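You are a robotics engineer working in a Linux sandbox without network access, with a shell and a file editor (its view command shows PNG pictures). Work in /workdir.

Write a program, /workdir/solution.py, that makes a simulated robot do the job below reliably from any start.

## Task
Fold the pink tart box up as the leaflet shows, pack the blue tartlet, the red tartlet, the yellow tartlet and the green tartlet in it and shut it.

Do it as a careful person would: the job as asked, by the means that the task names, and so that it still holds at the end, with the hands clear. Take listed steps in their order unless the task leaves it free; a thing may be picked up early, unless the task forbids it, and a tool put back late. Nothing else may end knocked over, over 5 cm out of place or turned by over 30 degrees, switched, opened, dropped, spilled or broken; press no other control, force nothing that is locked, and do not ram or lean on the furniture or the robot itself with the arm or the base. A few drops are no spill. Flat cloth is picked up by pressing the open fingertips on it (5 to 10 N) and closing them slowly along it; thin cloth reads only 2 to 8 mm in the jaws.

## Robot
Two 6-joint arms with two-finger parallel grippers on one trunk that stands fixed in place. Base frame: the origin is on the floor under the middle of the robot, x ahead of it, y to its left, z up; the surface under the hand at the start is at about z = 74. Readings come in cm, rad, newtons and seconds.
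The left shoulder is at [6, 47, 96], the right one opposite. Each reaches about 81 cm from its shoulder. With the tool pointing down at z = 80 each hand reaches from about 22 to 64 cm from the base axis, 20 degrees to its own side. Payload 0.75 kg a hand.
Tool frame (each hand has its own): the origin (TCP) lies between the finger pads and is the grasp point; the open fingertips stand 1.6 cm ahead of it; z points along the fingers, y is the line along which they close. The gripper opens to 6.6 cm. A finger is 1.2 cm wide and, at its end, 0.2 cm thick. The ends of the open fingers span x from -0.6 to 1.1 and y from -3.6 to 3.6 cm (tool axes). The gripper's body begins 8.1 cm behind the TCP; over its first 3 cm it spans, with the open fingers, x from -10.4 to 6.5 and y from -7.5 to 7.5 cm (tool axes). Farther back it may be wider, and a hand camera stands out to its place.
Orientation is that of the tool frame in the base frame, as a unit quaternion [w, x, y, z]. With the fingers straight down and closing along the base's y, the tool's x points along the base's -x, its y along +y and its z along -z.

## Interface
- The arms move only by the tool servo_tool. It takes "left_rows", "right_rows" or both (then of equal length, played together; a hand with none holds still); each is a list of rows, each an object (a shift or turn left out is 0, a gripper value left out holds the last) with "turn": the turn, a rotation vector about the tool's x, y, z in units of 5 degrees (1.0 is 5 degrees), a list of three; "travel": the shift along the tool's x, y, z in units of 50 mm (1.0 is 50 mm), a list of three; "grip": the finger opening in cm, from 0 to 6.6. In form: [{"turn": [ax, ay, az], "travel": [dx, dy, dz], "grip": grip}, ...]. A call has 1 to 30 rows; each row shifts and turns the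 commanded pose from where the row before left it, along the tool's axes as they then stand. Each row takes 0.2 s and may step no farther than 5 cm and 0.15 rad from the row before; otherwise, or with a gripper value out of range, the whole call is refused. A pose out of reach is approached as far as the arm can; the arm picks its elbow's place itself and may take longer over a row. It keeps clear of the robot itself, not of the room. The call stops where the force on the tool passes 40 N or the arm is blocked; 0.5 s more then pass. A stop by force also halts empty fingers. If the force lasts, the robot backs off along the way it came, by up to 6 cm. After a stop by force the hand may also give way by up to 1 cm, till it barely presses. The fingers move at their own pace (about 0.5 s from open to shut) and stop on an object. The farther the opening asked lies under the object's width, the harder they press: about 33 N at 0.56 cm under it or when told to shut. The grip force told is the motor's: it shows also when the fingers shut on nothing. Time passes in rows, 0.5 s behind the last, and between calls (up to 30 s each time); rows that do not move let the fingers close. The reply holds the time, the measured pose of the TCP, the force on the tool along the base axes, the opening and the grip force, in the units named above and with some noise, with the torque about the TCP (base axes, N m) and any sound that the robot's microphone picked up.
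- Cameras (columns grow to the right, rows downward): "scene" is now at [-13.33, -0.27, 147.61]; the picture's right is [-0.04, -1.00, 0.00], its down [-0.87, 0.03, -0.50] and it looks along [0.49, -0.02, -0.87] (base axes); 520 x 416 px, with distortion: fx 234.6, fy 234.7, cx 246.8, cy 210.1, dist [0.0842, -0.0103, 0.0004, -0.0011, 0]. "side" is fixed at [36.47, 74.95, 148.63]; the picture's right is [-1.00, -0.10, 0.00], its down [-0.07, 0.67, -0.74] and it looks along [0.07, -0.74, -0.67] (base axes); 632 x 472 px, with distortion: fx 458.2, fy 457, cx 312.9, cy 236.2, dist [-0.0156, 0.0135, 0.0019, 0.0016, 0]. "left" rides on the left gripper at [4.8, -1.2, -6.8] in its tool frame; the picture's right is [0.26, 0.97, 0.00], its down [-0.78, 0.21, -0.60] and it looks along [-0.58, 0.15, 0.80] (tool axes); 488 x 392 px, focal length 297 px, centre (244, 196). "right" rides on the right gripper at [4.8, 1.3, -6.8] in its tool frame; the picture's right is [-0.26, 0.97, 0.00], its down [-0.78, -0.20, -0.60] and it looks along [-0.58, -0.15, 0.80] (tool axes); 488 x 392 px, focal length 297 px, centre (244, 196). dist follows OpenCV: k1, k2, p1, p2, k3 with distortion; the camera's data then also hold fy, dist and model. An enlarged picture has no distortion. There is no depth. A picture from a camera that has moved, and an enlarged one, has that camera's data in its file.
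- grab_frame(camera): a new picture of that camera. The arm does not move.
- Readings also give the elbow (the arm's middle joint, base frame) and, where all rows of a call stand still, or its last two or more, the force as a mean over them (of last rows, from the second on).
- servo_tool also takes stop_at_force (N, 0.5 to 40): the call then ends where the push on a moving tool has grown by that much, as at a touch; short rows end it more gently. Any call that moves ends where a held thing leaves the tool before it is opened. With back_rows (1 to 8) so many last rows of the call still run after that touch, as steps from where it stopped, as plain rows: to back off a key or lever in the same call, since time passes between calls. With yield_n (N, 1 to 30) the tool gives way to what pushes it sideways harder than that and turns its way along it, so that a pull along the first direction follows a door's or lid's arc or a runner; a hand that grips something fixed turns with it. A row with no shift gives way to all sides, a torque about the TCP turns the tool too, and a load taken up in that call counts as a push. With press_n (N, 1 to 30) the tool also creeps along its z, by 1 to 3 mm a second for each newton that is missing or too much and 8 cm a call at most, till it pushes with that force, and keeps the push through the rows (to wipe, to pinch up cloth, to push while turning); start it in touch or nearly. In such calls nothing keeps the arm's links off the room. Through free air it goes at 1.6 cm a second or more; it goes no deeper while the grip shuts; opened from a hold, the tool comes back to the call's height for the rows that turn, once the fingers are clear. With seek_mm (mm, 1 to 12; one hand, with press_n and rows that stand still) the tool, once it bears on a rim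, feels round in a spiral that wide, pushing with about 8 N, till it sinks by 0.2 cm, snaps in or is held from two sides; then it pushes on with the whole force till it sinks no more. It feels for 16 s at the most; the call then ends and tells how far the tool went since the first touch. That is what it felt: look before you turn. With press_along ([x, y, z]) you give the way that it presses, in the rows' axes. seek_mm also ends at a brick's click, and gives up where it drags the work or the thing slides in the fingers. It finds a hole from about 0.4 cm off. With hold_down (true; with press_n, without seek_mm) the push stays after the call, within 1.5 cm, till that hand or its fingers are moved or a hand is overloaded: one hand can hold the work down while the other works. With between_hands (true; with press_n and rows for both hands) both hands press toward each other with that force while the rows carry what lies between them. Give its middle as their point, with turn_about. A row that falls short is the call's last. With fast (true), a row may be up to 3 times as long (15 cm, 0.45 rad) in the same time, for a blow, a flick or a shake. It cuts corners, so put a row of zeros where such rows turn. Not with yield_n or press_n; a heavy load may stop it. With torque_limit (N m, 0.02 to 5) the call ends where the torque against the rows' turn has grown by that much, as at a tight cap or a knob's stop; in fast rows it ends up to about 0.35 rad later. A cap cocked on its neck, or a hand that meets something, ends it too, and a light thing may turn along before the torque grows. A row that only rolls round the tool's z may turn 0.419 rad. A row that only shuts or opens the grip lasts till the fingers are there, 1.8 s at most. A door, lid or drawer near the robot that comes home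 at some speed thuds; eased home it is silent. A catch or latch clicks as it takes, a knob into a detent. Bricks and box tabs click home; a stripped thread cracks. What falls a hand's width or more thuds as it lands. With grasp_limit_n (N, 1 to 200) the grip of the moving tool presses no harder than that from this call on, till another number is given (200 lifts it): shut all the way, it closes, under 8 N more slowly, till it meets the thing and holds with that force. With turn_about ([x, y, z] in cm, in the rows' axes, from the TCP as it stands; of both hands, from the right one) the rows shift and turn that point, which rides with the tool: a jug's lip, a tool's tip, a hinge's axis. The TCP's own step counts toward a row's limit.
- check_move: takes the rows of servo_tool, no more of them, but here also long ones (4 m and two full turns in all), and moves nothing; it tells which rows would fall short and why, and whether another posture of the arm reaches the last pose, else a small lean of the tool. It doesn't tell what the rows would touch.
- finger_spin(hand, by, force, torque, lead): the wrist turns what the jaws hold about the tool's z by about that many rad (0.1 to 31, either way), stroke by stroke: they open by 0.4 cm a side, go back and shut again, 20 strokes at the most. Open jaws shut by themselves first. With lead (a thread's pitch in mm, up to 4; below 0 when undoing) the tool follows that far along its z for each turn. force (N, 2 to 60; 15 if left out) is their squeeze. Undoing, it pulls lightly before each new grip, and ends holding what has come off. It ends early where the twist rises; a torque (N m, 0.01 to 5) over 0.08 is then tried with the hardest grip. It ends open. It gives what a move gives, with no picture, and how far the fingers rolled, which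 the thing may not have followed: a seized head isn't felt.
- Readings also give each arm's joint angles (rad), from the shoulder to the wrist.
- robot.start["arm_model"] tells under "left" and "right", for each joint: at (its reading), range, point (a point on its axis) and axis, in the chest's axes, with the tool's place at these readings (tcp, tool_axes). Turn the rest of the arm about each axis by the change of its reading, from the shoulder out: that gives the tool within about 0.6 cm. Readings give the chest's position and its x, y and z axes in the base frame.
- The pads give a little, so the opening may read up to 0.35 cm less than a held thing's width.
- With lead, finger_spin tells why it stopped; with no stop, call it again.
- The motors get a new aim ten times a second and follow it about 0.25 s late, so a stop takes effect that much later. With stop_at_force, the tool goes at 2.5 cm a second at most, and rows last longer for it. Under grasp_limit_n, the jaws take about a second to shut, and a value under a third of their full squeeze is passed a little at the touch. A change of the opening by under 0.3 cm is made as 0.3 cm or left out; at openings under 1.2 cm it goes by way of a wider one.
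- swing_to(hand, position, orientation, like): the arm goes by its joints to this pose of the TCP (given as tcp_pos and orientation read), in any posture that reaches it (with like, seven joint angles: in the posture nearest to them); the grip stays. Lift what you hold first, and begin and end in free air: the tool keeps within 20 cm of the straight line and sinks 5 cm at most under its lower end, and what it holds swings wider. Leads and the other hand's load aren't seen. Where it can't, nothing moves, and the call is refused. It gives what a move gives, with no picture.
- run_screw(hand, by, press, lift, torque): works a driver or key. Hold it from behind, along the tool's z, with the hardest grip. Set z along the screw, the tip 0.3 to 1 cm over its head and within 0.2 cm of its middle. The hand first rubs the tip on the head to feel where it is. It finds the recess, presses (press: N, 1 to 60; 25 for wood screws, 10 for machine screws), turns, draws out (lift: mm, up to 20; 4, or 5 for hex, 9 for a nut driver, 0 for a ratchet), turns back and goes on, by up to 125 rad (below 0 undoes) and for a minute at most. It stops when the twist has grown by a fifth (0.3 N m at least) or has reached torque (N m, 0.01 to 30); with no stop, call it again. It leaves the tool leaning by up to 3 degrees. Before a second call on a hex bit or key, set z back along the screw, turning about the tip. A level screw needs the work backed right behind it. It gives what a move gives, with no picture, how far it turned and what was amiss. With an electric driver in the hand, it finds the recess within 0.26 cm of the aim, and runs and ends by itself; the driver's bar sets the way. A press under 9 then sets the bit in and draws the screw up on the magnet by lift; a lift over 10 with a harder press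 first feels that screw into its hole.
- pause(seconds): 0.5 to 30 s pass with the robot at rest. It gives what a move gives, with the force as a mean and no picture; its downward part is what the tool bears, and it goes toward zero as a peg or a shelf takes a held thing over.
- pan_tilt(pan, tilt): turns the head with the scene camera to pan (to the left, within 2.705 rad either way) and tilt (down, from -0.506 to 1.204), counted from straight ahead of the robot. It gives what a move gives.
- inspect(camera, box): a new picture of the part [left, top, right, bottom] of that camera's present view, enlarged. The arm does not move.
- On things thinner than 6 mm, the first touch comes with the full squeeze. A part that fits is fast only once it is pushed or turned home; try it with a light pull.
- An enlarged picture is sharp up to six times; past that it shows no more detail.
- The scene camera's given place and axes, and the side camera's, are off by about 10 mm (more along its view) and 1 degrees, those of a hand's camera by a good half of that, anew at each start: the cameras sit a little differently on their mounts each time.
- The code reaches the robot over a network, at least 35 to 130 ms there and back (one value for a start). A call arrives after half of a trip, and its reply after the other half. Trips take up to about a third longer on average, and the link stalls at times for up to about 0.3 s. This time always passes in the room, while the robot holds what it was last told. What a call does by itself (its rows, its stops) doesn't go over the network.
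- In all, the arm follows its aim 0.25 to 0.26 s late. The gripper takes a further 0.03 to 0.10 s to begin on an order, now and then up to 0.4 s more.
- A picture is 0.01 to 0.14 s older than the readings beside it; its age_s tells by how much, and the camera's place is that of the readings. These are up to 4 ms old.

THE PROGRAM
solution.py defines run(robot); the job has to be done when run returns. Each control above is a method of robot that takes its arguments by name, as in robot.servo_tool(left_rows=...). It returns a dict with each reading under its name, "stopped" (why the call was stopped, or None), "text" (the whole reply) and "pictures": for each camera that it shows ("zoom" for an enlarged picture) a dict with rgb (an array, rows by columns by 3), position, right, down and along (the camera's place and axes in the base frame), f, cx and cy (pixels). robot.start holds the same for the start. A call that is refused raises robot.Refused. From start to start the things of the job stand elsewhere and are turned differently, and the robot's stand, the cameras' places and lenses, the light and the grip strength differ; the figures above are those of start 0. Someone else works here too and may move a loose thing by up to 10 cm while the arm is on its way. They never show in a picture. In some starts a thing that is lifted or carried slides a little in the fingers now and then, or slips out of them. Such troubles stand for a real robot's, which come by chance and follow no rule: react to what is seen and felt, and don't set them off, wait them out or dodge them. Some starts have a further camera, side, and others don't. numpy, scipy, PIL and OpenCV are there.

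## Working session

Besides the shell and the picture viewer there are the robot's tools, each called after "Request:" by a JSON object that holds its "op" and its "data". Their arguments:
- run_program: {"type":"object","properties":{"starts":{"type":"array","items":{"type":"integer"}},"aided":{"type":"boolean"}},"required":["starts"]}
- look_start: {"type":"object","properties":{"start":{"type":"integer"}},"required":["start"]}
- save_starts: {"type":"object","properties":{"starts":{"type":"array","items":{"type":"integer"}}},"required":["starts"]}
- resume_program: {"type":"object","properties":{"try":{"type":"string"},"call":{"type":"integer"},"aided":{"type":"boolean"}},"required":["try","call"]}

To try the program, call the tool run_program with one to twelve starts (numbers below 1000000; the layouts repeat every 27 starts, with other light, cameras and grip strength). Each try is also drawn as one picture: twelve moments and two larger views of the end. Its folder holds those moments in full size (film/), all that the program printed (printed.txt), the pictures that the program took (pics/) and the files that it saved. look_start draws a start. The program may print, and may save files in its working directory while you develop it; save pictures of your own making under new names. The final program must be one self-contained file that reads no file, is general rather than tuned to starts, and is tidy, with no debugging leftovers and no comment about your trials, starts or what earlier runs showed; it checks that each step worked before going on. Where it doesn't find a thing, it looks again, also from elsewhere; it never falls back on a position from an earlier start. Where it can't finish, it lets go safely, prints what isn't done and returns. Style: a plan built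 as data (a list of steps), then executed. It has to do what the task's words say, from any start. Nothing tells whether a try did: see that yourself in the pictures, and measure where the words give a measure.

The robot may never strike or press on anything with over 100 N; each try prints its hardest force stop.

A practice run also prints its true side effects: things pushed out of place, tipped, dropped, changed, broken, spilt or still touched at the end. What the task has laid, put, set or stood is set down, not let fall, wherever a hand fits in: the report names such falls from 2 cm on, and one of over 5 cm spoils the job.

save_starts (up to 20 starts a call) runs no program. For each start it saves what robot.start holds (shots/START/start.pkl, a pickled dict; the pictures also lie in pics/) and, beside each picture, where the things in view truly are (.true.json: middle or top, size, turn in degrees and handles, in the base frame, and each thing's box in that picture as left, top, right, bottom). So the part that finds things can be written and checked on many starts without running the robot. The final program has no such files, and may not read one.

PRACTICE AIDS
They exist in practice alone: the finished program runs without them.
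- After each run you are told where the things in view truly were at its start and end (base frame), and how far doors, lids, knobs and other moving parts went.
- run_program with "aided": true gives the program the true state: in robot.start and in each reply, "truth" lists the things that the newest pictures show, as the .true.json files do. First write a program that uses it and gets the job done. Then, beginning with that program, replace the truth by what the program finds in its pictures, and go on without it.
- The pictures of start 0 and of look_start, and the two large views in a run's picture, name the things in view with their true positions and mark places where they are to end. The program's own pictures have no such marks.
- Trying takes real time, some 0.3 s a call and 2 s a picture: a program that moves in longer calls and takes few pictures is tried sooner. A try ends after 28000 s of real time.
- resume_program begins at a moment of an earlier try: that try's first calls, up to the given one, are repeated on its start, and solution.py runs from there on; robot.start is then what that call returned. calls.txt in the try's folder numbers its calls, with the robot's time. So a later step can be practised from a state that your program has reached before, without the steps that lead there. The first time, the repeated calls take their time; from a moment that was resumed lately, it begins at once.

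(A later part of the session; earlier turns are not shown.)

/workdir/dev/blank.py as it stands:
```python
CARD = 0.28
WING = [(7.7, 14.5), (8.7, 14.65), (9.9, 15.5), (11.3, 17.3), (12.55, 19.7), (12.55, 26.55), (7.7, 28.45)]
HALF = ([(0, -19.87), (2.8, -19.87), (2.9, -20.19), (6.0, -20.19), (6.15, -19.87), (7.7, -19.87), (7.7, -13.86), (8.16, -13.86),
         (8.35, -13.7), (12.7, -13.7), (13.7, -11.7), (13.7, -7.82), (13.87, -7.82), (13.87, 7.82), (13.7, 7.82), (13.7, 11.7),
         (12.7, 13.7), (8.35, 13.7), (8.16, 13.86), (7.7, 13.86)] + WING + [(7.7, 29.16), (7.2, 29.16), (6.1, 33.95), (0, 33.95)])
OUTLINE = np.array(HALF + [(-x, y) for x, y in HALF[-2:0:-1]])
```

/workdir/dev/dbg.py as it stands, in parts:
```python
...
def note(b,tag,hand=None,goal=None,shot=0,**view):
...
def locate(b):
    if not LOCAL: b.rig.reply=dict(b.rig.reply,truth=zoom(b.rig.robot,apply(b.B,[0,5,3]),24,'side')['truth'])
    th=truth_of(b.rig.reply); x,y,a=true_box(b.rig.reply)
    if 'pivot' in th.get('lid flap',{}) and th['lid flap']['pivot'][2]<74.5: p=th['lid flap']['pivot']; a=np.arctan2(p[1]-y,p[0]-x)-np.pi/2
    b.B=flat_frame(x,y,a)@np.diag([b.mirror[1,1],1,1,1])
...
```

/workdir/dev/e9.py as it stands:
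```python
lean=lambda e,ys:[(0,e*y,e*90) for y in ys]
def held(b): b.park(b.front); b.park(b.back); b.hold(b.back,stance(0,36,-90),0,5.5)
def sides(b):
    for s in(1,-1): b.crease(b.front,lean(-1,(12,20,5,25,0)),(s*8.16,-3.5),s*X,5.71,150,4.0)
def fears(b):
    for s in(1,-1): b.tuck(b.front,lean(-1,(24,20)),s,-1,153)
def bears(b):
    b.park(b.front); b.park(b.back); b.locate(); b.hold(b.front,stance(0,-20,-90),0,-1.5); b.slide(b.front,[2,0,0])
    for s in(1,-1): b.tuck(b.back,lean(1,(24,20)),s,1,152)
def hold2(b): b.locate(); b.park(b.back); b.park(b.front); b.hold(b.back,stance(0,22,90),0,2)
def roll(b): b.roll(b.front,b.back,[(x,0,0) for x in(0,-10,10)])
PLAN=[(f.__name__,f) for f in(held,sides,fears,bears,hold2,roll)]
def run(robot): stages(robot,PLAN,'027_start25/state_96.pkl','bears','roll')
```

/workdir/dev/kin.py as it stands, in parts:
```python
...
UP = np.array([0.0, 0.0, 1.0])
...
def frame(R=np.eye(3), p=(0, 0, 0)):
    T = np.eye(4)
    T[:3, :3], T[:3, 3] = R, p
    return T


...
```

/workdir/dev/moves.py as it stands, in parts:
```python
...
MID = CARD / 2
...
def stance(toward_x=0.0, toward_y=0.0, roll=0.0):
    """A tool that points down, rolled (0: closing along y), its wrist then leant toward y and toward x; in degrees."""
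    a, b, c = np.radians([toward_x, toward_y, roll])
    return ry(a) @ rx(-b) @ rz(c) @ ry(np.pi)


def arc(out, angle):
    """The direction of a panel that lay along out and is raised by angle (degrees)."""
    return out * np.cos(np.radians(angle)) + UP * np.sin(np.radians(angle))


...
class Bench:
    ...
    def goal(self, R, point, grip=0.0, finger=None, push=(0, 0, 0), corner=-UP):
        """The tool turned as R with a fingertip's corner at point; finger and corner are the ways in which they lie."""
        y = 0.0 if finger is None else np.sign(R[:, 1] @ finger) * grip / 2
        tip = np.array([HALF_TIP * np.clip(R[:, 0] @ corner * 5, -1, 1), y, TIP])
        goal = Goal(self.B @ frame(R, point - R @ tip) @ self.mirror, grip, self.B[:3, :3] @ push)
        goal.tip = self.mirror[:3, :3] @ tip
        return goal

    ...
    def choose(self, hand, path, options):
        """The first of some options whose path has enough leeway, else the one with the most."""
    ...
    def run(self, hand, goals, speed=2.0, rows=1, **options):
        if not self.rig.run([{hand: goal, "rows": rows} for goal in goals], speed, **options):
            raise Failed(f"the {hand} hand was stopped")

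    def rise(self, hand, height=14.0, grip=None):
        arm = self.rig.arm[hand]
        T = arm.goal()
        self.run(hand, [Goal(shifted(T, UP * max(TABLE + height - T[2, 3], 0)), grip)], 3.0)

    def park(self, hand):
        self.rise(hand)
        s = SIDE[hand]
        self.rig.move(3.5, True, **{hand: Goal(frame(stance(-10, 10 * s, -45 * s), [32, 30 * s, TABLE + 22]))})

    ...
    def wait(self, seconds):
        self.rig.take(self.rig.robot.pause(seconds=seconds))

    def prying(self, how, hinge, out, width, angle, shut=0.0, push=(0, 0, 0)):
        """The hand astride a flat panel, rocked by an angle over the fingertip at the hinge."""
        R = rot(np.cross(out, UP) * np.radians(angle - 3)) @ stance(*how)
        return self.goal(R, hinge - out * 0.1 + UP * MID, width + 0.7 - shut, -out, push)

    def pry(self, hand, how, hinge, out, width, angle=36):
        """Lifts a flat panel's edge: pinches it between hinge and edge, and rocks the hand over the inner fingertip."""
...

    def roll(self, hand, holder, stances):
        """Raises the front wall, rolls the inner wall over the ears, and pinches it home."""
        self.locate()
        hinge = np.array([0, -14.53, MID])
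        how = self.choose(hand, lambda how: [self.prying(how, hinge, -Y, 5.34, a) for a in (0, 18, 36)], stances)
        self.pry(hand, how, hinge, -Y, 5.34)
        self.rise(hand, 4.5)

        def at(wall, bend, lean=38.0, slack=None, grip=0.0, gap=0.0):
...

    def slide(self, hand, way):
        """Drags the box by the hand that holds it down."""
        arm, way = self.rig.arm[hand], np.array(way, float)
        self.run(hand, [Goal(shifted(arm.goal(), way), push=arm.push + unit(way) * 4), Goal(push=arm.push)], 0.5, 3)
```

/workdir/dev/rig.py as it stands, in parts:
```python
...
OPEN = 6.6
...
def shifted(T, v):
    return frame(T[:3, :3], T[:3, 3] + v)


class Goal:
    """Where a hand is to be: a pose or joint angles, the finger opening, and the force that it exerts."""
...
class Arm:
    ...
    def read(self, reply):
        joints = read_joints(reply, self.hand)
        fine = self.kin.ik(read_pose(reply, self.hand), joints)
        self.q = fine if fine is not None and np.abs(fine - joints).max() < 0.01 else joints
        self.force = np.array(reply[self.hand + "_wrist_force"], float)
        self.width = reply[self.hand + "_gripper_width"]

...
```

```bash
cd /workdir; cat dev/sim.py; cat dev/calib.py; cat dev/mk.sh dev/last.sh dev/sheet.py; ls snap runs | head -60
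```

```text
"""my own MuJoCo stand-in for robot and box, built from measurements: for checking choreography offline"""
import sys,os,pickle,json,runpy,glob,numpy as np,cv2,mujoco
sys.path.insert(0,'/workdir/dev')
from kin import *
exec(open('/workdir/dev/blank.py').read())
ENV=lambda k,d:float(os.environ.get(k,d))
def rect(x0,x1,y0,y1): return [(x0,y0),(x1,y0),(x1,y1),(x0,y1)]
PAN=[('box',None,(0,0),None,rect(-8.16,8.16,-8.16,8.16),0)]
for s,n in((-1,'left'),(1,'right')):
    PAN.append((n+' side','box',(s*8.16,0),(0,-s,0),rect(s*8.16,s*13.87,-7.82,7.82),15.6))
    for e,m in((-1,'front'),(1,'back')):
        PAN.append((f'{n} {m} ear',n+' side',(s*11,e*7.82),(e,0,0),[(s*x,e*y) for x,y in((8.35,7.82),(13.7,7.82),(13.7,11.7),(12.7,13.7),(8.35,13.7))],5.4))
PAN+=[('front wall','box',(0,-8.16),(-1,0,0),rect(-8.16,8.16,-13.86,-8.16),16.3),('wall top','front wall',(0,-13.86),(-1,0,0),rect(-7.7,7.7,-14.53,-13.86),15.4),
      ('inner wall','wall top',(0,-14.53),(-1,0,0),rect(-7.7,7.7,-19.87,-14.53),15.4),('back wall','box',(0,8.16),(1,0,0),rect(-8.16,8.16,8.16,13.86),16.3),
      ('lid','back wall',(0,13.86),(1,0,0),rect(-7.7,7.7,13.86,29.16),15.4),('lid flap','lid',(0,29.16),(1,0,0),[(-7.2,29.16),(7.2,29.16),(6.1,33.95),(-6.1,33.95)],14.4)]
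for s,n in((-1,'left'),(1,'right')): PAN.append((n+' lid wing','lid',(s*7.7,21),(0,-s,0),[(s*x,y) for x,y in WING],14))
STIFF=np.array([43.0,200,210,78,37,10]); SLACK=np.array([.003,.017,.009,.004,.005,.003]); SAG=np.array([0,-.007,.001,0,-.003,0])
COL={'blue':(.15,.25,.6),'red':(.7,.1,.1),'yellow':(.9,.7,.15),'green':(.4,.55,.15)}
f=lambda v,k=.01:' '.join('%.6g'%(x*k) for x in np.ravel(v))
def bx(n,lo,hi,x=''): lo,hi=np.array(lo,float),np.array(hi,float); return f'<geom name="{n}" type="box" pos="{f((lo+hi)/2)}" size="{f(abs(hi-lo)/2)}" {x}/>'
def build(box,tarts):
    asset=body=act=eq=''; K=ENV('K',.011)
    for h in SIDE:
        s=-SIDE[h]; c='contype="%d" conaffinity="%d"'%((2,5) if s<0 else (4,3)); g=c+' rgba="%s 1" mass="0"'%('.17 .17 .17' if ENV('SYN',0) else '.3 .3 .42' if s<0 else '.3 .4 .3')
        J=lambda i,ax:f'<joint name="{h}{i}" axis="{ax}" damping="{STIFF[i]*.13}" armature="{STIFF[i]*.001}" frictionloss="{STIFF[i]*SLACK[i]}" solimpfriction=".9999 .9999 .001" solreffriction=".004 1"/><inertial pos="0 0 .05" mass=".3" diaginertia=".002 .002 .002"/>'
        el=ry(Kinematics.BEND)@[0,0,Kinematics.UPPER]; fing=''
        for k,n in((1,'p'),(-1,'m')):
            v=[(a*x,k*y,z) for x,y0,y1,z in((.55,0,.2,1.6),(2.3,.52,2.7,-3.8),(2.7,.63,2.7,-5),(2.7,.85,2.7,-7.3)) for y in(y0,y1) for a in(-1,1)]
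            asset+=f'<mesh name="{h}{n}" vertex="{f(v)}"/>'
            fing+=f'<body name="{h}{n}" gravcomp="1"><joint name="{h}{n}" type="slide" axis="0 {k} 0" damping="120" armature=".3" frictionloss="1"/><inertial pos="0 0 0" mass=".08" diaginertia="1e-4 1e-4 1e-4"/><geom name="{h[0].upper()}f{n}" type="mesh" mesh="{h}{n}" {g} priority="1" friction="{ENV("MUF",.9)}"/></body>'
        H=h[0].upper()
        body+=f'''<body pos="{f([6,-47*s,96])}" gravcomp="1">{J(0,f"0 0 {s}")}<body gravcomp="1">{J(1,"0 1 0")}<geom name="{H}upper" type="capsule" size=".035" fromto="0 0 0 {f(el)}" {g}/>
        <body pos="{f(el)}" gravcomp="1">{J(2,"0 1 0")}<geom name="{H}fore" type="capsule" size=".033" fromto="0 0 0 0 0 .3" {g}/><body pos="0 0 .3" gravcomp="1">{J(3,f"0 0 {s}")}<body gravcomp="1">{J(4,"0 1 0")}
        <geom name="{H}wrist" type="capsule" size=".035" fromto="0 0 0 0 0 .04" {g}/><body name="{h}" pos="0 0 {Kinematics.HAND/100}" gravcomp="1">{J(5,f"0 0 {s}")}
        {bx(H+"rail",(-2.4,-7.6,-9.5),(2.4,7.6,-7.3),g)}{bx(H+"body",(-3.5,-3.5,-15),(3,3.5,-9.5),g)}{bx(H+"mount",(-13,-2.5,-15),(0,2.5,-10.3),g)}{bx(H+"cam",(3.5,s*1.2-1.4,-9.3),(6.5,s*1.2+1.4,-6.8),g+' group="4"')}
        {fing}</body></body></body></body></body></body>'''
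        for i in range(6): act+=f'<position joint="{h}{i}" kp="{STIFF[i]}"/>'
        for n in'pm': act+=f'<position joint="{h}{n}" kp="9000" forcerange="-33 33"/>'
        eq+=f'<joint joint1="{h}p" joint2="{h}m" solref=".003 1" solimp=".999 .999 .001"/>'
    def panel(p,at):
        nonlocal asset
        n,_,o,ax,poly,L=p; P=np.array(poly)-o; x=f'rgba=".82 .52 .5 1" density="160" friction="{ENV("MUC",.45)}"'
        if len(P)==4 and n!='lid flap': geom=bx(n,[*P.min(0),-CARD/2],[*P.max(0),CARD/2],x)
        else: asset+=f'<mesh name="{n}" vertex="{f([(a,b,z) for a,b in P for z in(-CARD/2,CARD/2)])}"/>'; geom=f'<geom name="{n}" type="mesh" mesh="{n}" {x}/>'
        kids=''.join(panel(q,o) for q in PAN if q[1]==n)
        if ax is None: return f'<body name="box" pos="{f([box[0],box[1],74+CARD/2])}" euler="0 0 {box[2]}"><freejoint name="box"/>{geom}{kids}</body>'
        return f'<body name="{n}" pos="{f([o[0]-at[0],o[1]-at[1],0])}"><joint name="{n}" axis="{f(ax,1)}" stiffness="{K*L}" damping="{K*L*.04}" armature="2e-5"/>{geom}{kids}</body>'
    body+=panel(PAN[0],(0,0))
    for n,p in tarts.items(): body+=f'<body name="{n}" pos="{f([p[0],p[1],75.45])}"><freejoint name="{n}"/><geom name="{n}" type="cylinder" size=".027 .0145" mass=".04" rgba="{f(COL[n.split()[0]],1)} 1"/></body>'
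    ex=''.join(f'<exclude body1="{a} {e} ear" body2="{b}"/>' for a in('left','right') for e in('front','back') for b in ['box']+([e+' wall'] if ENV('NOEW',0) else []))
    return f'''<mujoco><compiler angle="radian"/><option timestep=".001" integrator="implicitfast" cone="elliptic" impratio="10"><flag multiccd="enable"/></option>
    <default><geom solref=".003 1" solimp=".99 .999 .0005" friction=".45"/></default><asset>{asset}</asset><worldbody><geom name="table" type="plane" pos="0 0 .74" size="2 2 .1" rgba=".56 .5 .43 1" friction="{ENV("MUT",.45)}"/>
    {bx("platform",(0,-60,60),(19.3,60,82),'contype="0" conaffinity="0" group="5"')}{body}</worldbody><actuator>{act}</actuator><equality>{eq}</equality><contact>{ex}</contact></mujoco>'''
class Refused(Exception): pass
class Sim:
    Refused=Refused; local=True
    def __init__(s,n,seed=0):
        s.rng=np.random.default_rng(seed+n*1000); st=pickle.load(open(f'/workdir/shots/{n}/start.pkl','rb')); th={}
        for p in glob.glob(f'/workdir/shots/{n}/pics/*.true.json'):
            for t in json.load(open(p))['things']: th[t['name']]=t
        b=th['pink tart box']; box=[*b['centre'][:2],np.radians(b['yaw'])]
        if 'BOX' in os.environ: box=eval(os.environ['BOX'])
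        s.tarts={k:t['centre'] for k,t in th.items() if k.endswith('tartlet') and 'centre' in t and 'goal' not in k}
        s.m=m=mujoco.MjModel.from_xml_string(build(box,s.tarts)); s.d=d=mujoco.MjData(m); s.K={h:Kinematics(h) for h in SIDE}
        s.ix={h:np.array([m.joint(f'{h}{i}').qposadr[0] for i in(0,1,2,3,4,5,'p','m')]) for h in SIDE}; s.u={'left':slice(0,8),'right':slice(8,16)}
        s.hinge=np.array([m.joint(p[0]).qposadr[0] for p in PAN[1:]]); s.names=[p[0] for p in PAN[1:]]
        s.off={h:s.rng.normal(size=6)*ENV('ERR',0)*np.array([.002,.0015,.0015,.004,.004,.008]) for h in SIDE}
        s.cmd={h:read_pose(st,h) for h in SIDE}; s.aim={h:s.K[h].ik(s.cmd[h],read_joints(st,h)) for h in SIDE}; s.g={h:6.6 for h in SIDE}
        for h in SIDE: d.qpos[s.ix[h]]=np.r_[s.aim[h]+s.off[h],.033,.033]
        s.cam={h:inv(s.cmd[h])@frame(np.c_[tuple(st['pictures'][h][k] for k in('right','down','along'))],st['pictures'][h]['position']) for h in SIDE}
        s.st=st; s.n=s.pics=0; s.locked=False; s.seen={}; s.near={}; s.heard=''; s.frames=[]; s.limit={h:33 for h in SIDE}
        s.gn=[m.geom(i).name for i in range(m.ngeom)]; s.hg={h:[i for i,x in enumerate(s.gn) if x[0]==h[0].upper()] for h in SIDE}
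        s.go(.1); s.start=dict(st,**s.reply()); s.start['pictures']=st['pictures']
        if ENV('SYN',0): s.start['pictures']={c:s.grab_frame(c)['pictures'][c] for c in('scene','left','right')}
    def go(s,t,to=None,grip=None):
        m,d=s.m,s.d; n=max(1,round(t/.02)); a0,g0=dict(s.aim),dict(s.g); F=np.zeros(6)
        for i in range(1,n+1):
            for h in SIDE:
                if to and h in to: s.aim[h]=a0[h]+(to[h]-a0[h])*i/n; s.g[h]=g0[h]+(grip[h]-g0[h])*i/n
                d.ctrl[s.u[h]]=np.r_[s.aim[h]+s.off[h]-SAG,s.g[h]/200,s.g[h]/200]; m.actuator_forcerange[s.u[h]][6:]=(-s.limit[h],33)
            mujoco.mj_step(m,d,20)
            a=d.qpos[s.hinge]; r=m.qpos_spring[s.hinge]
            if not s.locked: pass
            m.qpos_spring[s.hinge]=r+np.maximum(.66*(a-.21)-r,0)*.02/3
            A=dict(zip(s.names,np.degrees(a)))
            if not s.locked and A['front wall']>80 and A['front wall']+A['wall top']+A['inner wall']>264:
                s.locked=True; s.heard='a click'
                for k in('front wall','wall top','inner wall'): j=m.joint(k); j.stiffness[0]=8; m.dof_damping[j.dofadr[0]]=.05; m.qpos_spring[j.qposadr[0]]=np.pi/2
            if i%5==0:
                now={}; tot={h:np.zeros(3) for h in SIDE}
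                for k in range(d.ncon):
                    c=d.contact[k]; a,b=sorted((s.gn[c.geom1],s.gn[c.geom2]))
                    if a[0] in'LR' or 'table' not in(a,b):
                        mujoco.mj_contactForce(m,d,k,F); now[a,b]=now.get((a,b),0)+F[0]
                        for h in SIDE: tot[h]+=c.frame.reshape(3,3).T@F[:3]*((c.geom2 in s.hg[h])-(c.geom1 in s.hg[h]))
                for k,v in now.items(): s.seen[k]=max(s.seen.get(k,0),v)
                s.force=tot
                if max(np.linalg.norm(v) for v in tot.values())>35: return True
        for a in s.hg['left']+s.hg['right']:
            for b in (s.hg['right'] if a in s.hg['left'] else [])+([1,0] if s.gn[a][1:] not in('upper','fore') else []):
                if b==0 and s.gn[a][1]=='f': continue
                x=mujoco.mj_geomDistance(m,d,a,b,.02,None)*100
                if x<(1.5 if b>1 else .5): k=s.gn[a],s.gn[b]; s.near[k]=min(s.near.get(k,9),x)
    def contacts(s):
        ab=lambda n:''.join(w[0] for w in n.split()) if ' ' in n and 'tartlet' not in n else n.split()[0]
        t=' '.join('%s-%s:%.0f'%(ab(a),ab(b),v) for (a,b),v in s.seen.items() if v>.5)+''.join(' !%s~%s:%.1f'%(a,b,v) for (a,b),v in s.near.items()); s.seen={}; s.near={}; return t
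    def truth(s):
        d=s.d; out=[]
        for n in['box']+list(s.tarts):
            b=d.body(n); R=b.xmat.reshape(3,3); out.append(dict(name='pink tart box' if n=='box' else n,centre=(b.xpos*100).round(1).tolist(),yaw=round(float(np.degrees(np.arctan2(R[1,0],R[0,0]))),1),tilt=round(float(np.degrees(np.arccos(min(1,R[2,2])))))))
        return out+[dict(name='pink tart box '+n,now=float(np.degrees(a))) for n,a in zip(s.names,d.qpos[s.hinge])]
    def q(s,h): return s.d.qpos[s.ix[h][:6]]-s.off[h]
    def reply(s,stopped=None,text=''):
        r=dict(pictures={},time_s=s.d.time,text=text+('\nheard: '+s.heard if s.heard else ''),stopped=stopped,truth=s.truth()); s.heard=''
        for h in SIDE:
            T=s.K[h].fk(s.q(h)); x,y,z,w=Rotation.from_matrix(T[:3,:3]).as_quat()
            r.update({h+'_tcp_pos':T[:3,3].tolist(),h+'_orientation':[w,x,y,z],h+'_joint angles':np.insert(s.q(h),2,0).tolist(),h+'_gripper_width':round(s.d.qpos[s.ix[h][6:]].sum()*100,2),
                      h+'_gripper_force':round(max(0,-s.d.actuator_force[s.u[h]][6:].mean()),1),h+'_wrist_force':s.force[h].tolist()})
        return r
    def servo_tool(s,grasp_limit_n=None,**kw):
        s.n+=1; rows={h:kw[h+'_rows'] for h in SIDE if kw.get(h+'_rows')}; L={len(r) for r in rows.values()}; assert len(L)==1 and max(L)<=30
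        if grasp_limit_n:
            for h in rows: s.limit[h]=min(33,grasp_limit_n)
        for i in range(max(L)):
            to,grip={},{}
            for h,r in rows.items():
                t=np.array(r[i].get('travel',[0,0,0]))*5; a=np.radians(np.array(r[i].get('turn',[0,0,0]))*5)
                if np.linalg.norm(t)>5 or np.linalg.norm(a)>.15: raise Refused(f'row too long {t} {a}')
                s.cmd[h]=s.cmd[h]@frame(rot(a),t); to[h]=s.K[h].ik(s.cmd[h],s.aim[h]); grip[h]=r[i].get('grip',s.g[h])
            why='out of reach' if any(v is None for v in to.values()) else 'force' if s.go(.2,to,grip) else None
            if why:
                for h in SIDE: s.aim[h]=s.q(h); s.cmd[h]=s.K[h].fk(s.aim[h])
                s.go(.6); return s.reply(why,'STOP '+why)
        s.go(.6); return s.reply()
    def pause(s,seconds): s.n+=1; s.go(seconds); return s.reply()
    def render(s,C,fo,cx,cy,W,H):
        from scipy.spatial import ConvexHull
        m,d=s.m,s.d
        if not hasattr(s,'hull'):
            s.hull={}; c=np.array([[a,b,e] for a in(-1,1) for b in(-1,1) for e in(-1,1)]); t=np.arange(16)*np.pi/8
            for i in range(2,m.ngeom):
                z=m.geom_size[i]; k=m.geom_type[i]; j=m.geom_dataid[i]
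                v=c*z if k==6 else m.mesh_vert[m.mesh_vertadr[j]:][:m.mesh_vertnum[j]] if k==7 else np.array([[z[0]*np.cos(a),z[0]*np.sin(a),e*z[1]] for a in t for e in(-1,1)])
                s.hull[i]=(v*100,np.unique(ConvexHull(v*100.).equations.round(4),axis=0))
        v,u=np.mgrid[:H,:W]; D=np.stack([(u-cx)/fo,(v-cy)/fo,u*0+1.],-1).astype('f4'); dz=D@C[2,:3]
        dep=np.where(dz<0,(74-C[2,3])/np.minimum(dz,-1e-6),1e9); gid=np.where(dz<0,0,-1); sh=np.ones((H,W)); light=C[:3,:3].T@unit([.35,.25,.9])
        for i,(V,E) in s.hull.items():
            T=inv(C)@frame(d.geom_xmat[i].reshape(3,3),d.geom_xpos[i]*100); P=apply(T,V)
            if P[:,2].max()<.1 or (m.geom_group[i]==4 and P[:,2].min()<1): continue
            uv=P[:,:2]/np.maximum(P[:,2:],.1)*fo+[cx,cy]; a=np.clip(uv.min(0),0,[W,H]).astype(int); b=np.clip(uv.max(0)+2,0,[W,H]).astype(int); w=np.s_[a[1]:b[1],a[0]:b[0]]
            if (b<=a).any(): continue
            N=E[:,:3]@T[:3,:3].T; den=D[w]@N.T; t=(N@T[:3,3]-E[:,3])/np.where(abs(den)<1e-9,1e-9,den); tin=np.where(den<0,t,-1e9); t0=tin.max(-1)
            hit=(t0<np.where(den>=0,t,1e9).min(-1))&(t0>0)&(t0<dep[w]); dep[w][hit]=t0[hit]; gid[w][hit]=i; sh[w][hit]=(.55+.45*abs(N@light))[tin.argmax(-1)[hit]]
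        img=m.geom_rgba[gid,:3]*sh[...,None]*255; img[gid<0]=150
        return img.astype('u1'),gid
    def shot(s,tag='',at=(0,0,3),az=200,el=30,half=17):
        b=s.d.body('box'); P=b.xpos*100+b.xmat.reshape(3,3)@at; az,el=np.radians([az,el]); z=-np.array([np.cos(az)*np.cos(el),np.sin(az)*np.cos(el),np.sin(el)]); x=unit(np.cross(z,UP))
        img,g=s.render(frame(np.c_[x,np.cross(z,x),z],P-z*90),190*90/half,190,150,380,300); img[(g!=np.roll(g,1,0))|(g!=np.roll(g,1,1))]//=2
        s.frames.append(cv2.putText(img,tag,(4,14),0,.5,(255,255,0),1))
    def view(s,camera):
        p=dict(s.st['pictures'][camera]); p.pop('dist',None)
        if camera in SIDE:
            C=s.K[camera].fk(s.q(camera))@s.cam[camera]; p.update(position=C[:3,3],right=C[:3,0],down=C[:3,1],along=C[:3,2]); C=s.K[camera].fk(s.q(camera)+s.off[camera])@s.cam[camera]
        else: C=frame(np.c_[p['right'],p['down'],p['along']],p['position'])
        return p,C
    def grab_frame(s,camera):
        s.n+=1; s.pics+=1; p,C=s.view(camera); H,W=p['rgb'].shape[:2]; s.go(.1)
        if ENV('SYN',0): p['rgb']=s.render(C,p['f'],p['cx'],p['cy'],W,H)[0]
        return {'pictures':{camera:p},'truth':s.truth(),'text':''}
    def inspect(s,camera,box):
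        s.n+=1; s.pics+=1; p,C=s.view(camera); H,W=p['rgb'].shape[:2]; k=min(W/(box[2]-box[0]),H/(box[3]-box[1])); s.go(.1)
        p.update(f=p['f']*k,cx=(p['cx']-box[0])*k,cy=(p['cy']-box[1])*k)
        if ENV('SYN',0): p['rgb']=s.render(C,p['f'],p['cx'],p['cy'],W,H)[0]
        return {'pictures':{'zoom':p},'truth':s.truth(),'text':''}
    def dump(s): return [x.copy() for x in(s.d.qpos,s.d.qvel,s.m.qpos_spring,s.m.jnt_stiffness,s.m.dof_damping)],s.cmd,s.aim,s.g,s.locked,s.limit,s.d.time
    def load(s,x): (s.d.qpos[:],s.d.qvel[:],s.m.qpos_spring[:],s.m.jnt_stiffness[:],s.m.dof_damping[:]),s.cmd,s.aim,s.g,s.locked,s.limit,s.d.time=x
    def sheet(s,cols=4):
        if s.frames:
            F=s.frames[-12:]; cols=min(cols,len(F)); F+=[F[0]*0]*(-len(F)%cols); cv2.imwrite('/workdir/pics/t.png',np.vstack([np.hstack(F[i:i+cols]) for i in range(0,len(F),cols)])[...,::-1])
if __name__=='__main__':
    import time; n=int(sys.argv[1]); seed=int(sys.argv[2]) if sys.argv[2:] else 0
    w=f'/tmp/sim{n}_{seed}'; os.makedirs(w,exist_ok=True); os.chdir(w); open('log.txt','w'); t=time.time(); r=Sim(n,seed); os.environ['LOCAL']='1'
    try: runpy.run_path('/workdir/solution.py')['run'](r)
    finally: r.sheet(); print(open('log.txt').read(),end=''); print('== sim',n,'time',round(r.d.time),'calls',r.n,'pics',r.pics,'real',round(time.time()-t))
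from scipy.ndimage import map_coordinates
from scipy.optimize import least_squares


def camera_frame(picture):
    u, _, v = np.linalg.svd(np.c_[picture["right"], picture["down"], picture["along"]])
    return frame(u @ v, picture["position"])


def project(picture, T, points):
    """Pixels and depths of points, T taking them into the camera's frame."""
    P = apply(T, points)
    z = np.maximum(P[..., 2], 1e-3)
    return np.stack([P[..., 0] / z * picture["f"] + picture["cx"], P[..., 1] / z * picture["f"] + picture["cy"]], -1), P[..., 2]


def pinkness(rgb):
    f = cv2.GaussianBlur(rgb.astype("f4"), (0, 0), 0.8)
    return (f[..., 0] + f[..., 2]) / 2 - f[..., 1], f.max(-1)


def along_outline(polygon, step=0.5):
    points, normals = [], []
    for a, b in zip(polygon, np.roll(polygon, -1, 0)):
        length = np.linalg.norm(b - a)
        if length >= 0.8:
            n = int(length / step)
            points += list(a + ((np.arange(n) + 0.5) / n)[:, None] * (b - a))
            normals += [np.array([b[1] - a[1], a[0] - b[0]]) / length] * n
    return np.array(points), np.array(normals)


RIM, RIM_OUT = (np.c_[v, np.full(len(v), z)] for v, z in zip(along_outline(OUTLINE), (CARD, 0)))


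def match_rim(picture, T, radius):
    """Points of the flat blank's rim, the pixels where they are seen, and the edge normals there."""
    if "pink" not in picture:
        picture["pink"], bright = pinkness(picture["rgb"])
        picture["dark"] = cv2.dilate(cv2.erode((bright < 55).astype("u1"), np.ones((5, 5))), np.ones((11, 11)))
    uv, depth = project(picture, T, RIM)
    n = project(picture, T, RIM + 0.01 * np.cross(UP, RIM_OUT))[0] - uv
    n = np.c_[n[:, 1], -n[:, 0]] / (np.linalg.norm(n, axis=1)[:, None] + 1e-12)
    n *= np.sign(((project(picture, T, RIM + 0.01 * RIM_OUT)[0] - uv) * n).sum(1))[:, None]
    t = np.arange(-radius - 2, radius + 2.1, 0.5)
    S = uv[:, None] + t[None, :, None] * n[:, None]
    value = map_coordinates(picture["pink"], [S[..., 1], S[..., 0]], order=1, cval=np.nan)
    dark = map_coordinates(picture["dark"], [S[..., 1], S[..., 0]], order=0, cval=1)
    drop, t = value[:, :-8] - value[:, 8:], t[4:-4]
    drop[(dark[:, :-8] > 0) | (dark[:, 8:] > 0) | np.isnan(drop)] = 0
    drop *= np.exp(-0.5 * (t / radius / 1.2) ** 2)
    k = drop.argmax(1)
    ok = (drop.max(1) > 10) & (depth > 3) & (k > 0) & (k < len(t) - 1)
    w = np.maximum(drop - 0.6 * drop.max(1)[:, None], 0) * (np.abs(np.arange(len(t)) - k[:, None]) < 6)
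    seen = uv + ((w * t).sum(1) / (w.sum(1) + 1e-9))[:, None] * n
    return RIM[ok], seen[ok], n[ok]


def rim_error(picture, T, match):
    return ((project(picture, T, match[0])[0] - match[1]) * match[2]).sum(1)


def fit_rim(picture, T, radii=(40, 25, 12, 6, 3)):
    """The blank's frame in the camera's, refined from T, with its match and the count of points that agree."""
    x = np.zeros(6)
    for radius in radii:
        match = match_rim(picture, delta(x) @ T, radius)
        if len(match[0]) < 20:
            return T, match, 0
        x = least_squares(lambda x: np.r_[rim_error(picture, delta(x) @ T, match), x / [2, 2, 2, .1, .1, .1] * radius / 6], x,
                          loss="cauchy", f_scale=max(0.7, radius / 5), x_scale=[1, 1, 1, .03, .03, .03]).x
    T = delta(x) @ T
    return T, match, int((np.abs(rim_error(picture, T, match)) < 0.7).sum())


def flat_frame(x, y, yaw):
    return frame(rz(yaw), [x, y, TABLE])


def hand_picture(rig, hand):
    arm = rig.arm[hand]
    picture = dict(rig.robot.grab_frame(camera=hand)["pictures"][hand], hand=hand)
    if not hasattr(arm, "camera"):
        arm.camera = inv(read_pose(rig.robot.start, hand)) @ camera_frame(rig.robot.start["pictures"][hand])
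    q = arm.kin.ik(camera_frame(picture) @ inv(arm.camera), arm.q)
    picture["q"] = q if q is not None and np.abs(q - arm.q).max() < 0.02 else arm.q
    return picture


def hand_camera(rig, picture):
    arm = rig.arm[picture["hand"]]
    return arm.kin.fk(picture["q"] + arm.offset) @ arm.camera @ arm.mount


def adjust(rig, views, box):
    """Joint offsets, camera mounts and the blank's place that explain all hand views at once."""
    spread = np.r_[np.radians([1.2, 0.5, 0.5, 2.5, 2.5, 2.5]), 0.5, 0.5, 0.8, 0.007, 0.007, 0.007]
    spread = np.r_[spread, spread, 1.5, 1.5, 0.03]

    def use(x):
        for arm, part in zip(rig.arm.values(), (x[:12], x[12:24])):
            arm.offset, arm.mount = part[:6], delta(part[6:])
        return flat_frame(*(np.array(box) + x[24:]))

    def errors(x):
        B = use(x * spread)
        return np.concatenate([rim_error(p, inv(hand_camera(rig, p)) @ B, match) / 2 for p, match in views] + [x])
    fit = least_squares(errors, np.zeros(27), loss="soft_l1")
    return use(fit.x * spread), 2 * np.median(np.abs(fit.fun[:-27]))


def aim_tool(point, azimuth, tilt, roll=0.0, tip=(0, 0, TIP)):
    """The tool leaning by tilt from straight down toward azimuth, with its point tip at point."""
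    R = rz(azimuth) @ ry(np.pi - tilt) @ rz(roll)
    return frame(R, np.asarray(point, float) - R @ tip)


def calibrate(rig, box):
    B, views = flat_frame(*box), []
    middle = apply(B, [0, 7, 0])
    for turn, tilt, roll, distance in ((0, 0.0, 0, 20), (-0.2, 0.5, 0.9, 17), (0.2, 0.3, -0.7, 17), (0, 0.15, 1.5, 15), (0, 0.15, -1.3, 15)):
        stage = {}
        for hand, arm in rig.arm.items():
            for back in np.arange(0, 20, 2.0):
                d = middle - arm.kin.shoulder
                azimuth = np.arctan2(d[1], d[0]) + turn * SIDE[hand]
                T = aim_tool([0, 0, 0], azimuth, tilt, roll * SIDE[hand])
                look = unit(T[:3, :3] @ [-0.4, 0, 0.9])
                T = shifted(T, middle - look * distance - back * unit(d * [1, 1, 0]))
                T[2, 3] = max(T[2, 3], TABLE + 11)
                T[0, 3] = np.clip(T[0, 3], 20, 48)
                T[1, 3] = SIDE[hand] * max(SIDE[hand] * (T[1, 3] - middle[1]), 13) + middle[1]
                q = arm.solve(T)
                if q is not None and q[2] > 0.6 and q[4] > 0.3:
                    stage[hand] = Goal(q, OPEN)
                    break
        if not stage:
            continue
        rig.move(speed=3.0, **stage)
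        for hand in stage:
            picture = hand_picture(rig, hand)
            _, match, good = fit_rim(picture, inv(hand_camera(rig, picture)) @ B)
            if good > 50 and good > 0.75 * len(match[0]):
                views.append((picture, match))
        B, miss = adjust(rig, views, box)
    return B
#!/bin/bash
cd /workdir; for f in "$@"; do if [ $f = dbg ]; then cat dev/ids.py; fi; cat dev/$f.py; echo; echo; done > solution.py
python3 -m py_compile solution.py
#!/bin/bash
cd /workdir; d=$(ls -dt runs/* | head -1); echo $d; cat $d/log.txt
import sys,glob
from PIL import Image, ImageDraw
def sheet(fs,cols=4,w=None,out='/workdir/pics/t.png',labels=None):
    ims=[Image.open(f).convert('RGB') if isinstance(f,str) else Image.fromarray(f) for f in fs]
    w=w or max(i.width for i in ims)
    ims=[i.resize((w,int(i.height*w/i.width)),Image.LANCZOS) for i in ims]; h=max(i.height for i in ims)
    W=Image.new('RGB',(w*min(cols,len(ims)),h*((len(ims)+cols-1)//cols)))
    for k,i in enumerate(ims):
        lab=labels[k] if labels else (fs[k].split('/')[-1] if isinstance(fs[k],str) else str(k))
        ImageDraw.Draw(i).text((3,3),str(lab),fill=(255,255,0)); W.paste(i,(w*(k%cols),h*(k//cols)))
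    W.save(out)
if __name__=='__main__':
    sheet(sys.argv[3:],int(sys.argv[1]),int(sys.argv[2]))
runs:
003_start3
004_start3
005_start3
005_start9
006_start24
006_start25
006_start3
007_start24
008_start24
009_start24
010_start24
011_start24
012_start25
012_start3
012_start9
014_start106
014_start133
014_start25
014_start52
014_start79
015_start25
016_start25
017_start25
018_start25
019_start25
020_start25
021_start25
022_start25
023_start25
024_start25
025_start25
026_start25
027_start25
028_start25

snap:
bears.pkl
fears.pkl
held.pkl
hold2.pkl
roll.pkl
sides.pkl
```

View /workdir/start0/pics/000_scene.png

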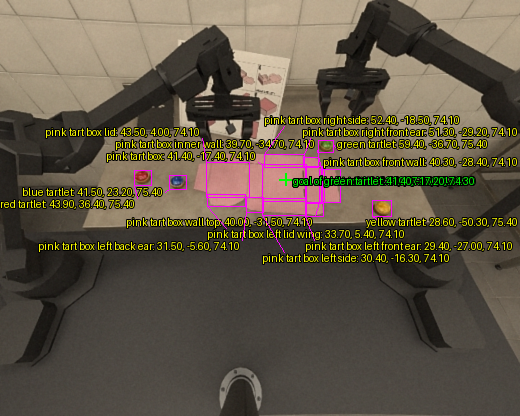

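```bash
cd /workdir; python3 - <<'E'
s=open('dev/moves.py').read()
a=s.index('    def roll(self'); b=s.index('    def slide(self')
new='''    @staticmethod
    def chain(wall, bend, reach):
        """A point of the inner wall, with the front wall raised by one angle and the inner wall bent from it by another."""
        return np.array([0, -8.16, MID]) + arc(-Y, wall) * 5.7 + arc(-Y, wall + bend / 2) * 0.67 + arc(-Y, wall + bend) * reach

    def through(self, at, *keys, n=4):
        return [at(*v) for a, b in zip(keys, keys[1:]) for v in np.linspace(a, b, n + 1)[1:]]

    def raise_front(self, hand, stances):
        """Takes the inner wall by its faces, stands the front wall up by it, and holds it till the crease has set."""
        self.locate()
        hinge = np.array([0, -14.53, MID])
        how = self.choose(hand, lambda how: [self.prying(how, hinge, -Y, 5.34, a) for a in (0, 18, 36)], stances)
        self.pry(hand, how, hinge, -Y, 5.34)

        def lift(wall, bend, lap, grip):
            point = self.chain(wall, bend, 5.34 - min((90 - wall - bend) / 45, 1)) - UP * lap - Y * MID
            point[2] = max(point[2], 0.4)
            return self.goal(stance(*how), point, grip, -Y)

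        def carry(wall, bend, grip, force):
            return self.goal(stance(how[0], wall + bend - 90, how[2]), self.chain(wall, bend, 2.9), grip, push=Y * force)
        self.run(hand, [lift(0, 15, 1.3, 6.0)], 0.5)
        self.run(hand, self.through(lift, (0, 15, 1.3, 6.0), (6, 26, 1.3, 5.5), (20, 42, 1.4, 4.5), (33, 57, 1.6, 3.0), (35, 55, 2.4, 1.6)), 0.6)
        note(self, "lifted", hand, lift(35, 55, 2.4, 1.6), shot=1, az=180, el=10)
        self.run(hand, [carry(35, 55, 0, 1)], rows=4)
        note(self, "taken", hand, carry(35, 55, 0, 1), shot=1, az=180, el=10)
        self.run(hand, self.through(carry, (35, 55, 0, 1), (65, 30, 0, 3), (92, 15, 0, 4), n=5))
        self.wait(8)
        note(self, "up", hand, carry(92, 15, 0, 4), shot=2, az=180, el=10)
        self.run(hand, self.through(carry, (92, 15, 0, 4), (55, 18, 0, 0), (55, 18, 3, 0)))
        self.run(hand, [Goal(self.rig.arm[hand].goal() @ frame(p=[0, 0, -4.5]))])
        note(self, "free", shot=1, az=180, el=10)

    def roll(self, hand, holder, rolls):
        """Curls the inner wall over the ears with one finger while the other backs the front wall, and pinches it home."""
        self.locate()

        def at(roll, wall, bend, lean, slack):
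            point = self.chain(wall, bend, 3.2) - arc(-Y, wall + bend + 90) * (MID + 0.2 * (wall + bend < 150))
            grip = min(OPEN, max(point[1] + 8.16 + MID, 0.95) / np.cos(np.radians(lean)) + slack)
            return self.goal(stance(0, -lean, roll), point, grip, Y)
        keys = [(28, 10, 35, 4), (51, 12, 35, 4), (72, 28, 35, 4), (88, 48, 32, 3), (90, 85, 28, 0.3), (90, 125, 22, 0)]
        at = partial(at, self.choose(hand, lambda roll: [at(roll, *key) for key in keys], rolls))
        first = at(*keys[0])
        self.run(hand, [Goal(shifted(first.at, UP * 6 - self.B[:3, 1] * 1), first.grip), first])
        note(self, "behind", hand, first, shot=1, az=180, el=10)
        self.run(hand, self.through(at, *keys[:4]), 0.8)
        note(self, "wall", hand, at(*keys[3]), shot=1, az=180, el=10)
        self.run(hand, self.through(at, *keys[3:5], n=6), 0.8)
        note(self, "level", hand, at(*keys[4]), shot=2, az=180, el=10)
        self.run(hand, self.through(at, *keys[4:], n=6), 0.8)
        note(self, "over", hand, at(*keys[5]), shot=2, az=180, el=10)
        self.park(holder)
        self.run(hand, self.through(at, keys[5], (90, 155, 8, 0), (90, 180, 0, -0.7)), rows=2)
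        self.wait(1)
        note(self, "home", hand, at(90, 180, 0, -0.7), shot=1, az=180, el=10)
        self.run(hand, [Goal(grip=3.0)], rows=2)
        self.rise(hand)
        note(self, "free")

'''
open('dev/moves.py','w').write(s[:a]+new+s[b:])
s=open('dev/e9.py').read()
s=s.replace("def roll(b): b.roll(b.front,b.back,[(x,0,0) for x in(0,-10,10)])","def front(b): b.raise_front(b.front,[(x,0,0) for x in(0,-10,10)])\ndef roll(b): b.roll(b.front,b.back,[0,180])").replace("hold2,roll)","hold2,front,roll)")
open('dev/e9.py','w').write(s)
E
dev/mk.sh kin blank rig calib moves dbg e9; FROM=front BOX="(39,-3,0)" python3 dev/sim.py 25
```

```text
#110 choose (0, 0, 0) [ 2.3  2.4 12.9 13.6  2.5  1.9 22.5]  |  | 
#113 planted at -0.0,-14.5,0.32 e -0.0,-0.0,0.0 g6.04/0 |  | Lfp-box:6 Lfm-box:9 Rfm-table:20
#114 pinched at 0.0,-15.2,0.29 e 0.0,-0.8,0.0 g4.68/8 | iw=2 | Rfm-table:9 Lfp-box:6 Lfm-box:9 Rfp-iw:12 Rfm-iw:12
#116 pried at 0.0,-15.6,0.39 e 0.0,-1.1,0.1 g3.50/0 | fw=1 iw=5 wt=-5 box=37.7,-5.7,5 | Lfp-box:6 Lfm-box:9 Rfp-iw:15 Rfm-iw:14
#117 let go at 0.1,-14.6,0.30 e 0.1,-0.2,0.0 g6.04/0 | fw=0 iw=10 wt=0 | Lfp-box:6 Lfm-box:9 Rfp-iw:13
#119 lifted at 0.1,-13.8,6.96 e 0.1,-0.5,0.0 g1.62/1 | fw=17 iw=41 wt=36 | Lfp-box:6 Lfm-box:9 Rfm-iw:3 Rfp-fw:1
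#120 taken at 0.1,-13.5,6.95 e 0.1,-0.4,0.0 g0.27/12 | wt=38 | Lfp-box:6 Lfm-box:9 Rfm-iw:14 Rfp-iw:13
#122 up at 0.0,-6.7,9.68 e 0.0,0.3,0.4 g0.43/19 | fw=69 iw=31 wt=33 | Lfp-box:7 Lfm-box:9 Rfp-iw:22 Rfm-iw:28 !Lwrist~Rrail:1.1 !Lbody~Rrail:1.4
#124 free  | fw=35 iw=16 wt=14 | Lfp-box:12 Lfm-box:10 Rfp-iw:21 Rfm-iw:28
#124 == front  |  | 
#124 choose 0 [ 2.2  3.1 10.  16.   1.7  2.4 26.7]  |  | 
#125 behind at 0.0,-16.5,4.89 e 0.0,-0.0,0.0 g5.16/0 |  | Lfp-box:6 Lfm-box:9
#126 wall at 0.1,-6.3,8.91 e 0.1,-0.3,-0.0 g5.65/0 | fw=75 iw=33 wt=34 | Lfp-box:6 Lfm-box:9 Rfp-iw:1
#127 level at 0.2,-4.7,7.20 e 0.2,-0.1,0.4 g4.61/2 | fw=85 iw=42 lfe=89 wt=42 | Lfp-box:6 Lfm-box:9 Rfp-iw:2 Rfm-fw:3
#128 over at 0.4,-5.0,5.05 e 0.4,-0.2,0.6 g3.74/1 | fw=87 iw=56 wt=61 | Lfp-box:7 Lfm-box:10 Rfp-iw:4 Rfm-fw:8
   #131 servo_tool ['heard: a click']
#132 home at 0.3,-7.5,3.05 e 0.3,-0.1,0.4 g0.90/29 | fw=90 iw=90 lfe=90 ls=90 wt=90 box=37.6,-5.4,5 | Lfp-box:3 Lfm-box:6 Rfp-iw:30 Rfm-fw:31 fw-lfe:2 iw-lfe:8 fw-rfe:1 iw-rfe:8 lfe-wt:3
#134 free  | lfe=89 | lfe-wt:1
#134 == roll  |  | 
== sim 25 time 329 calls 24 pics 0 real 12
```

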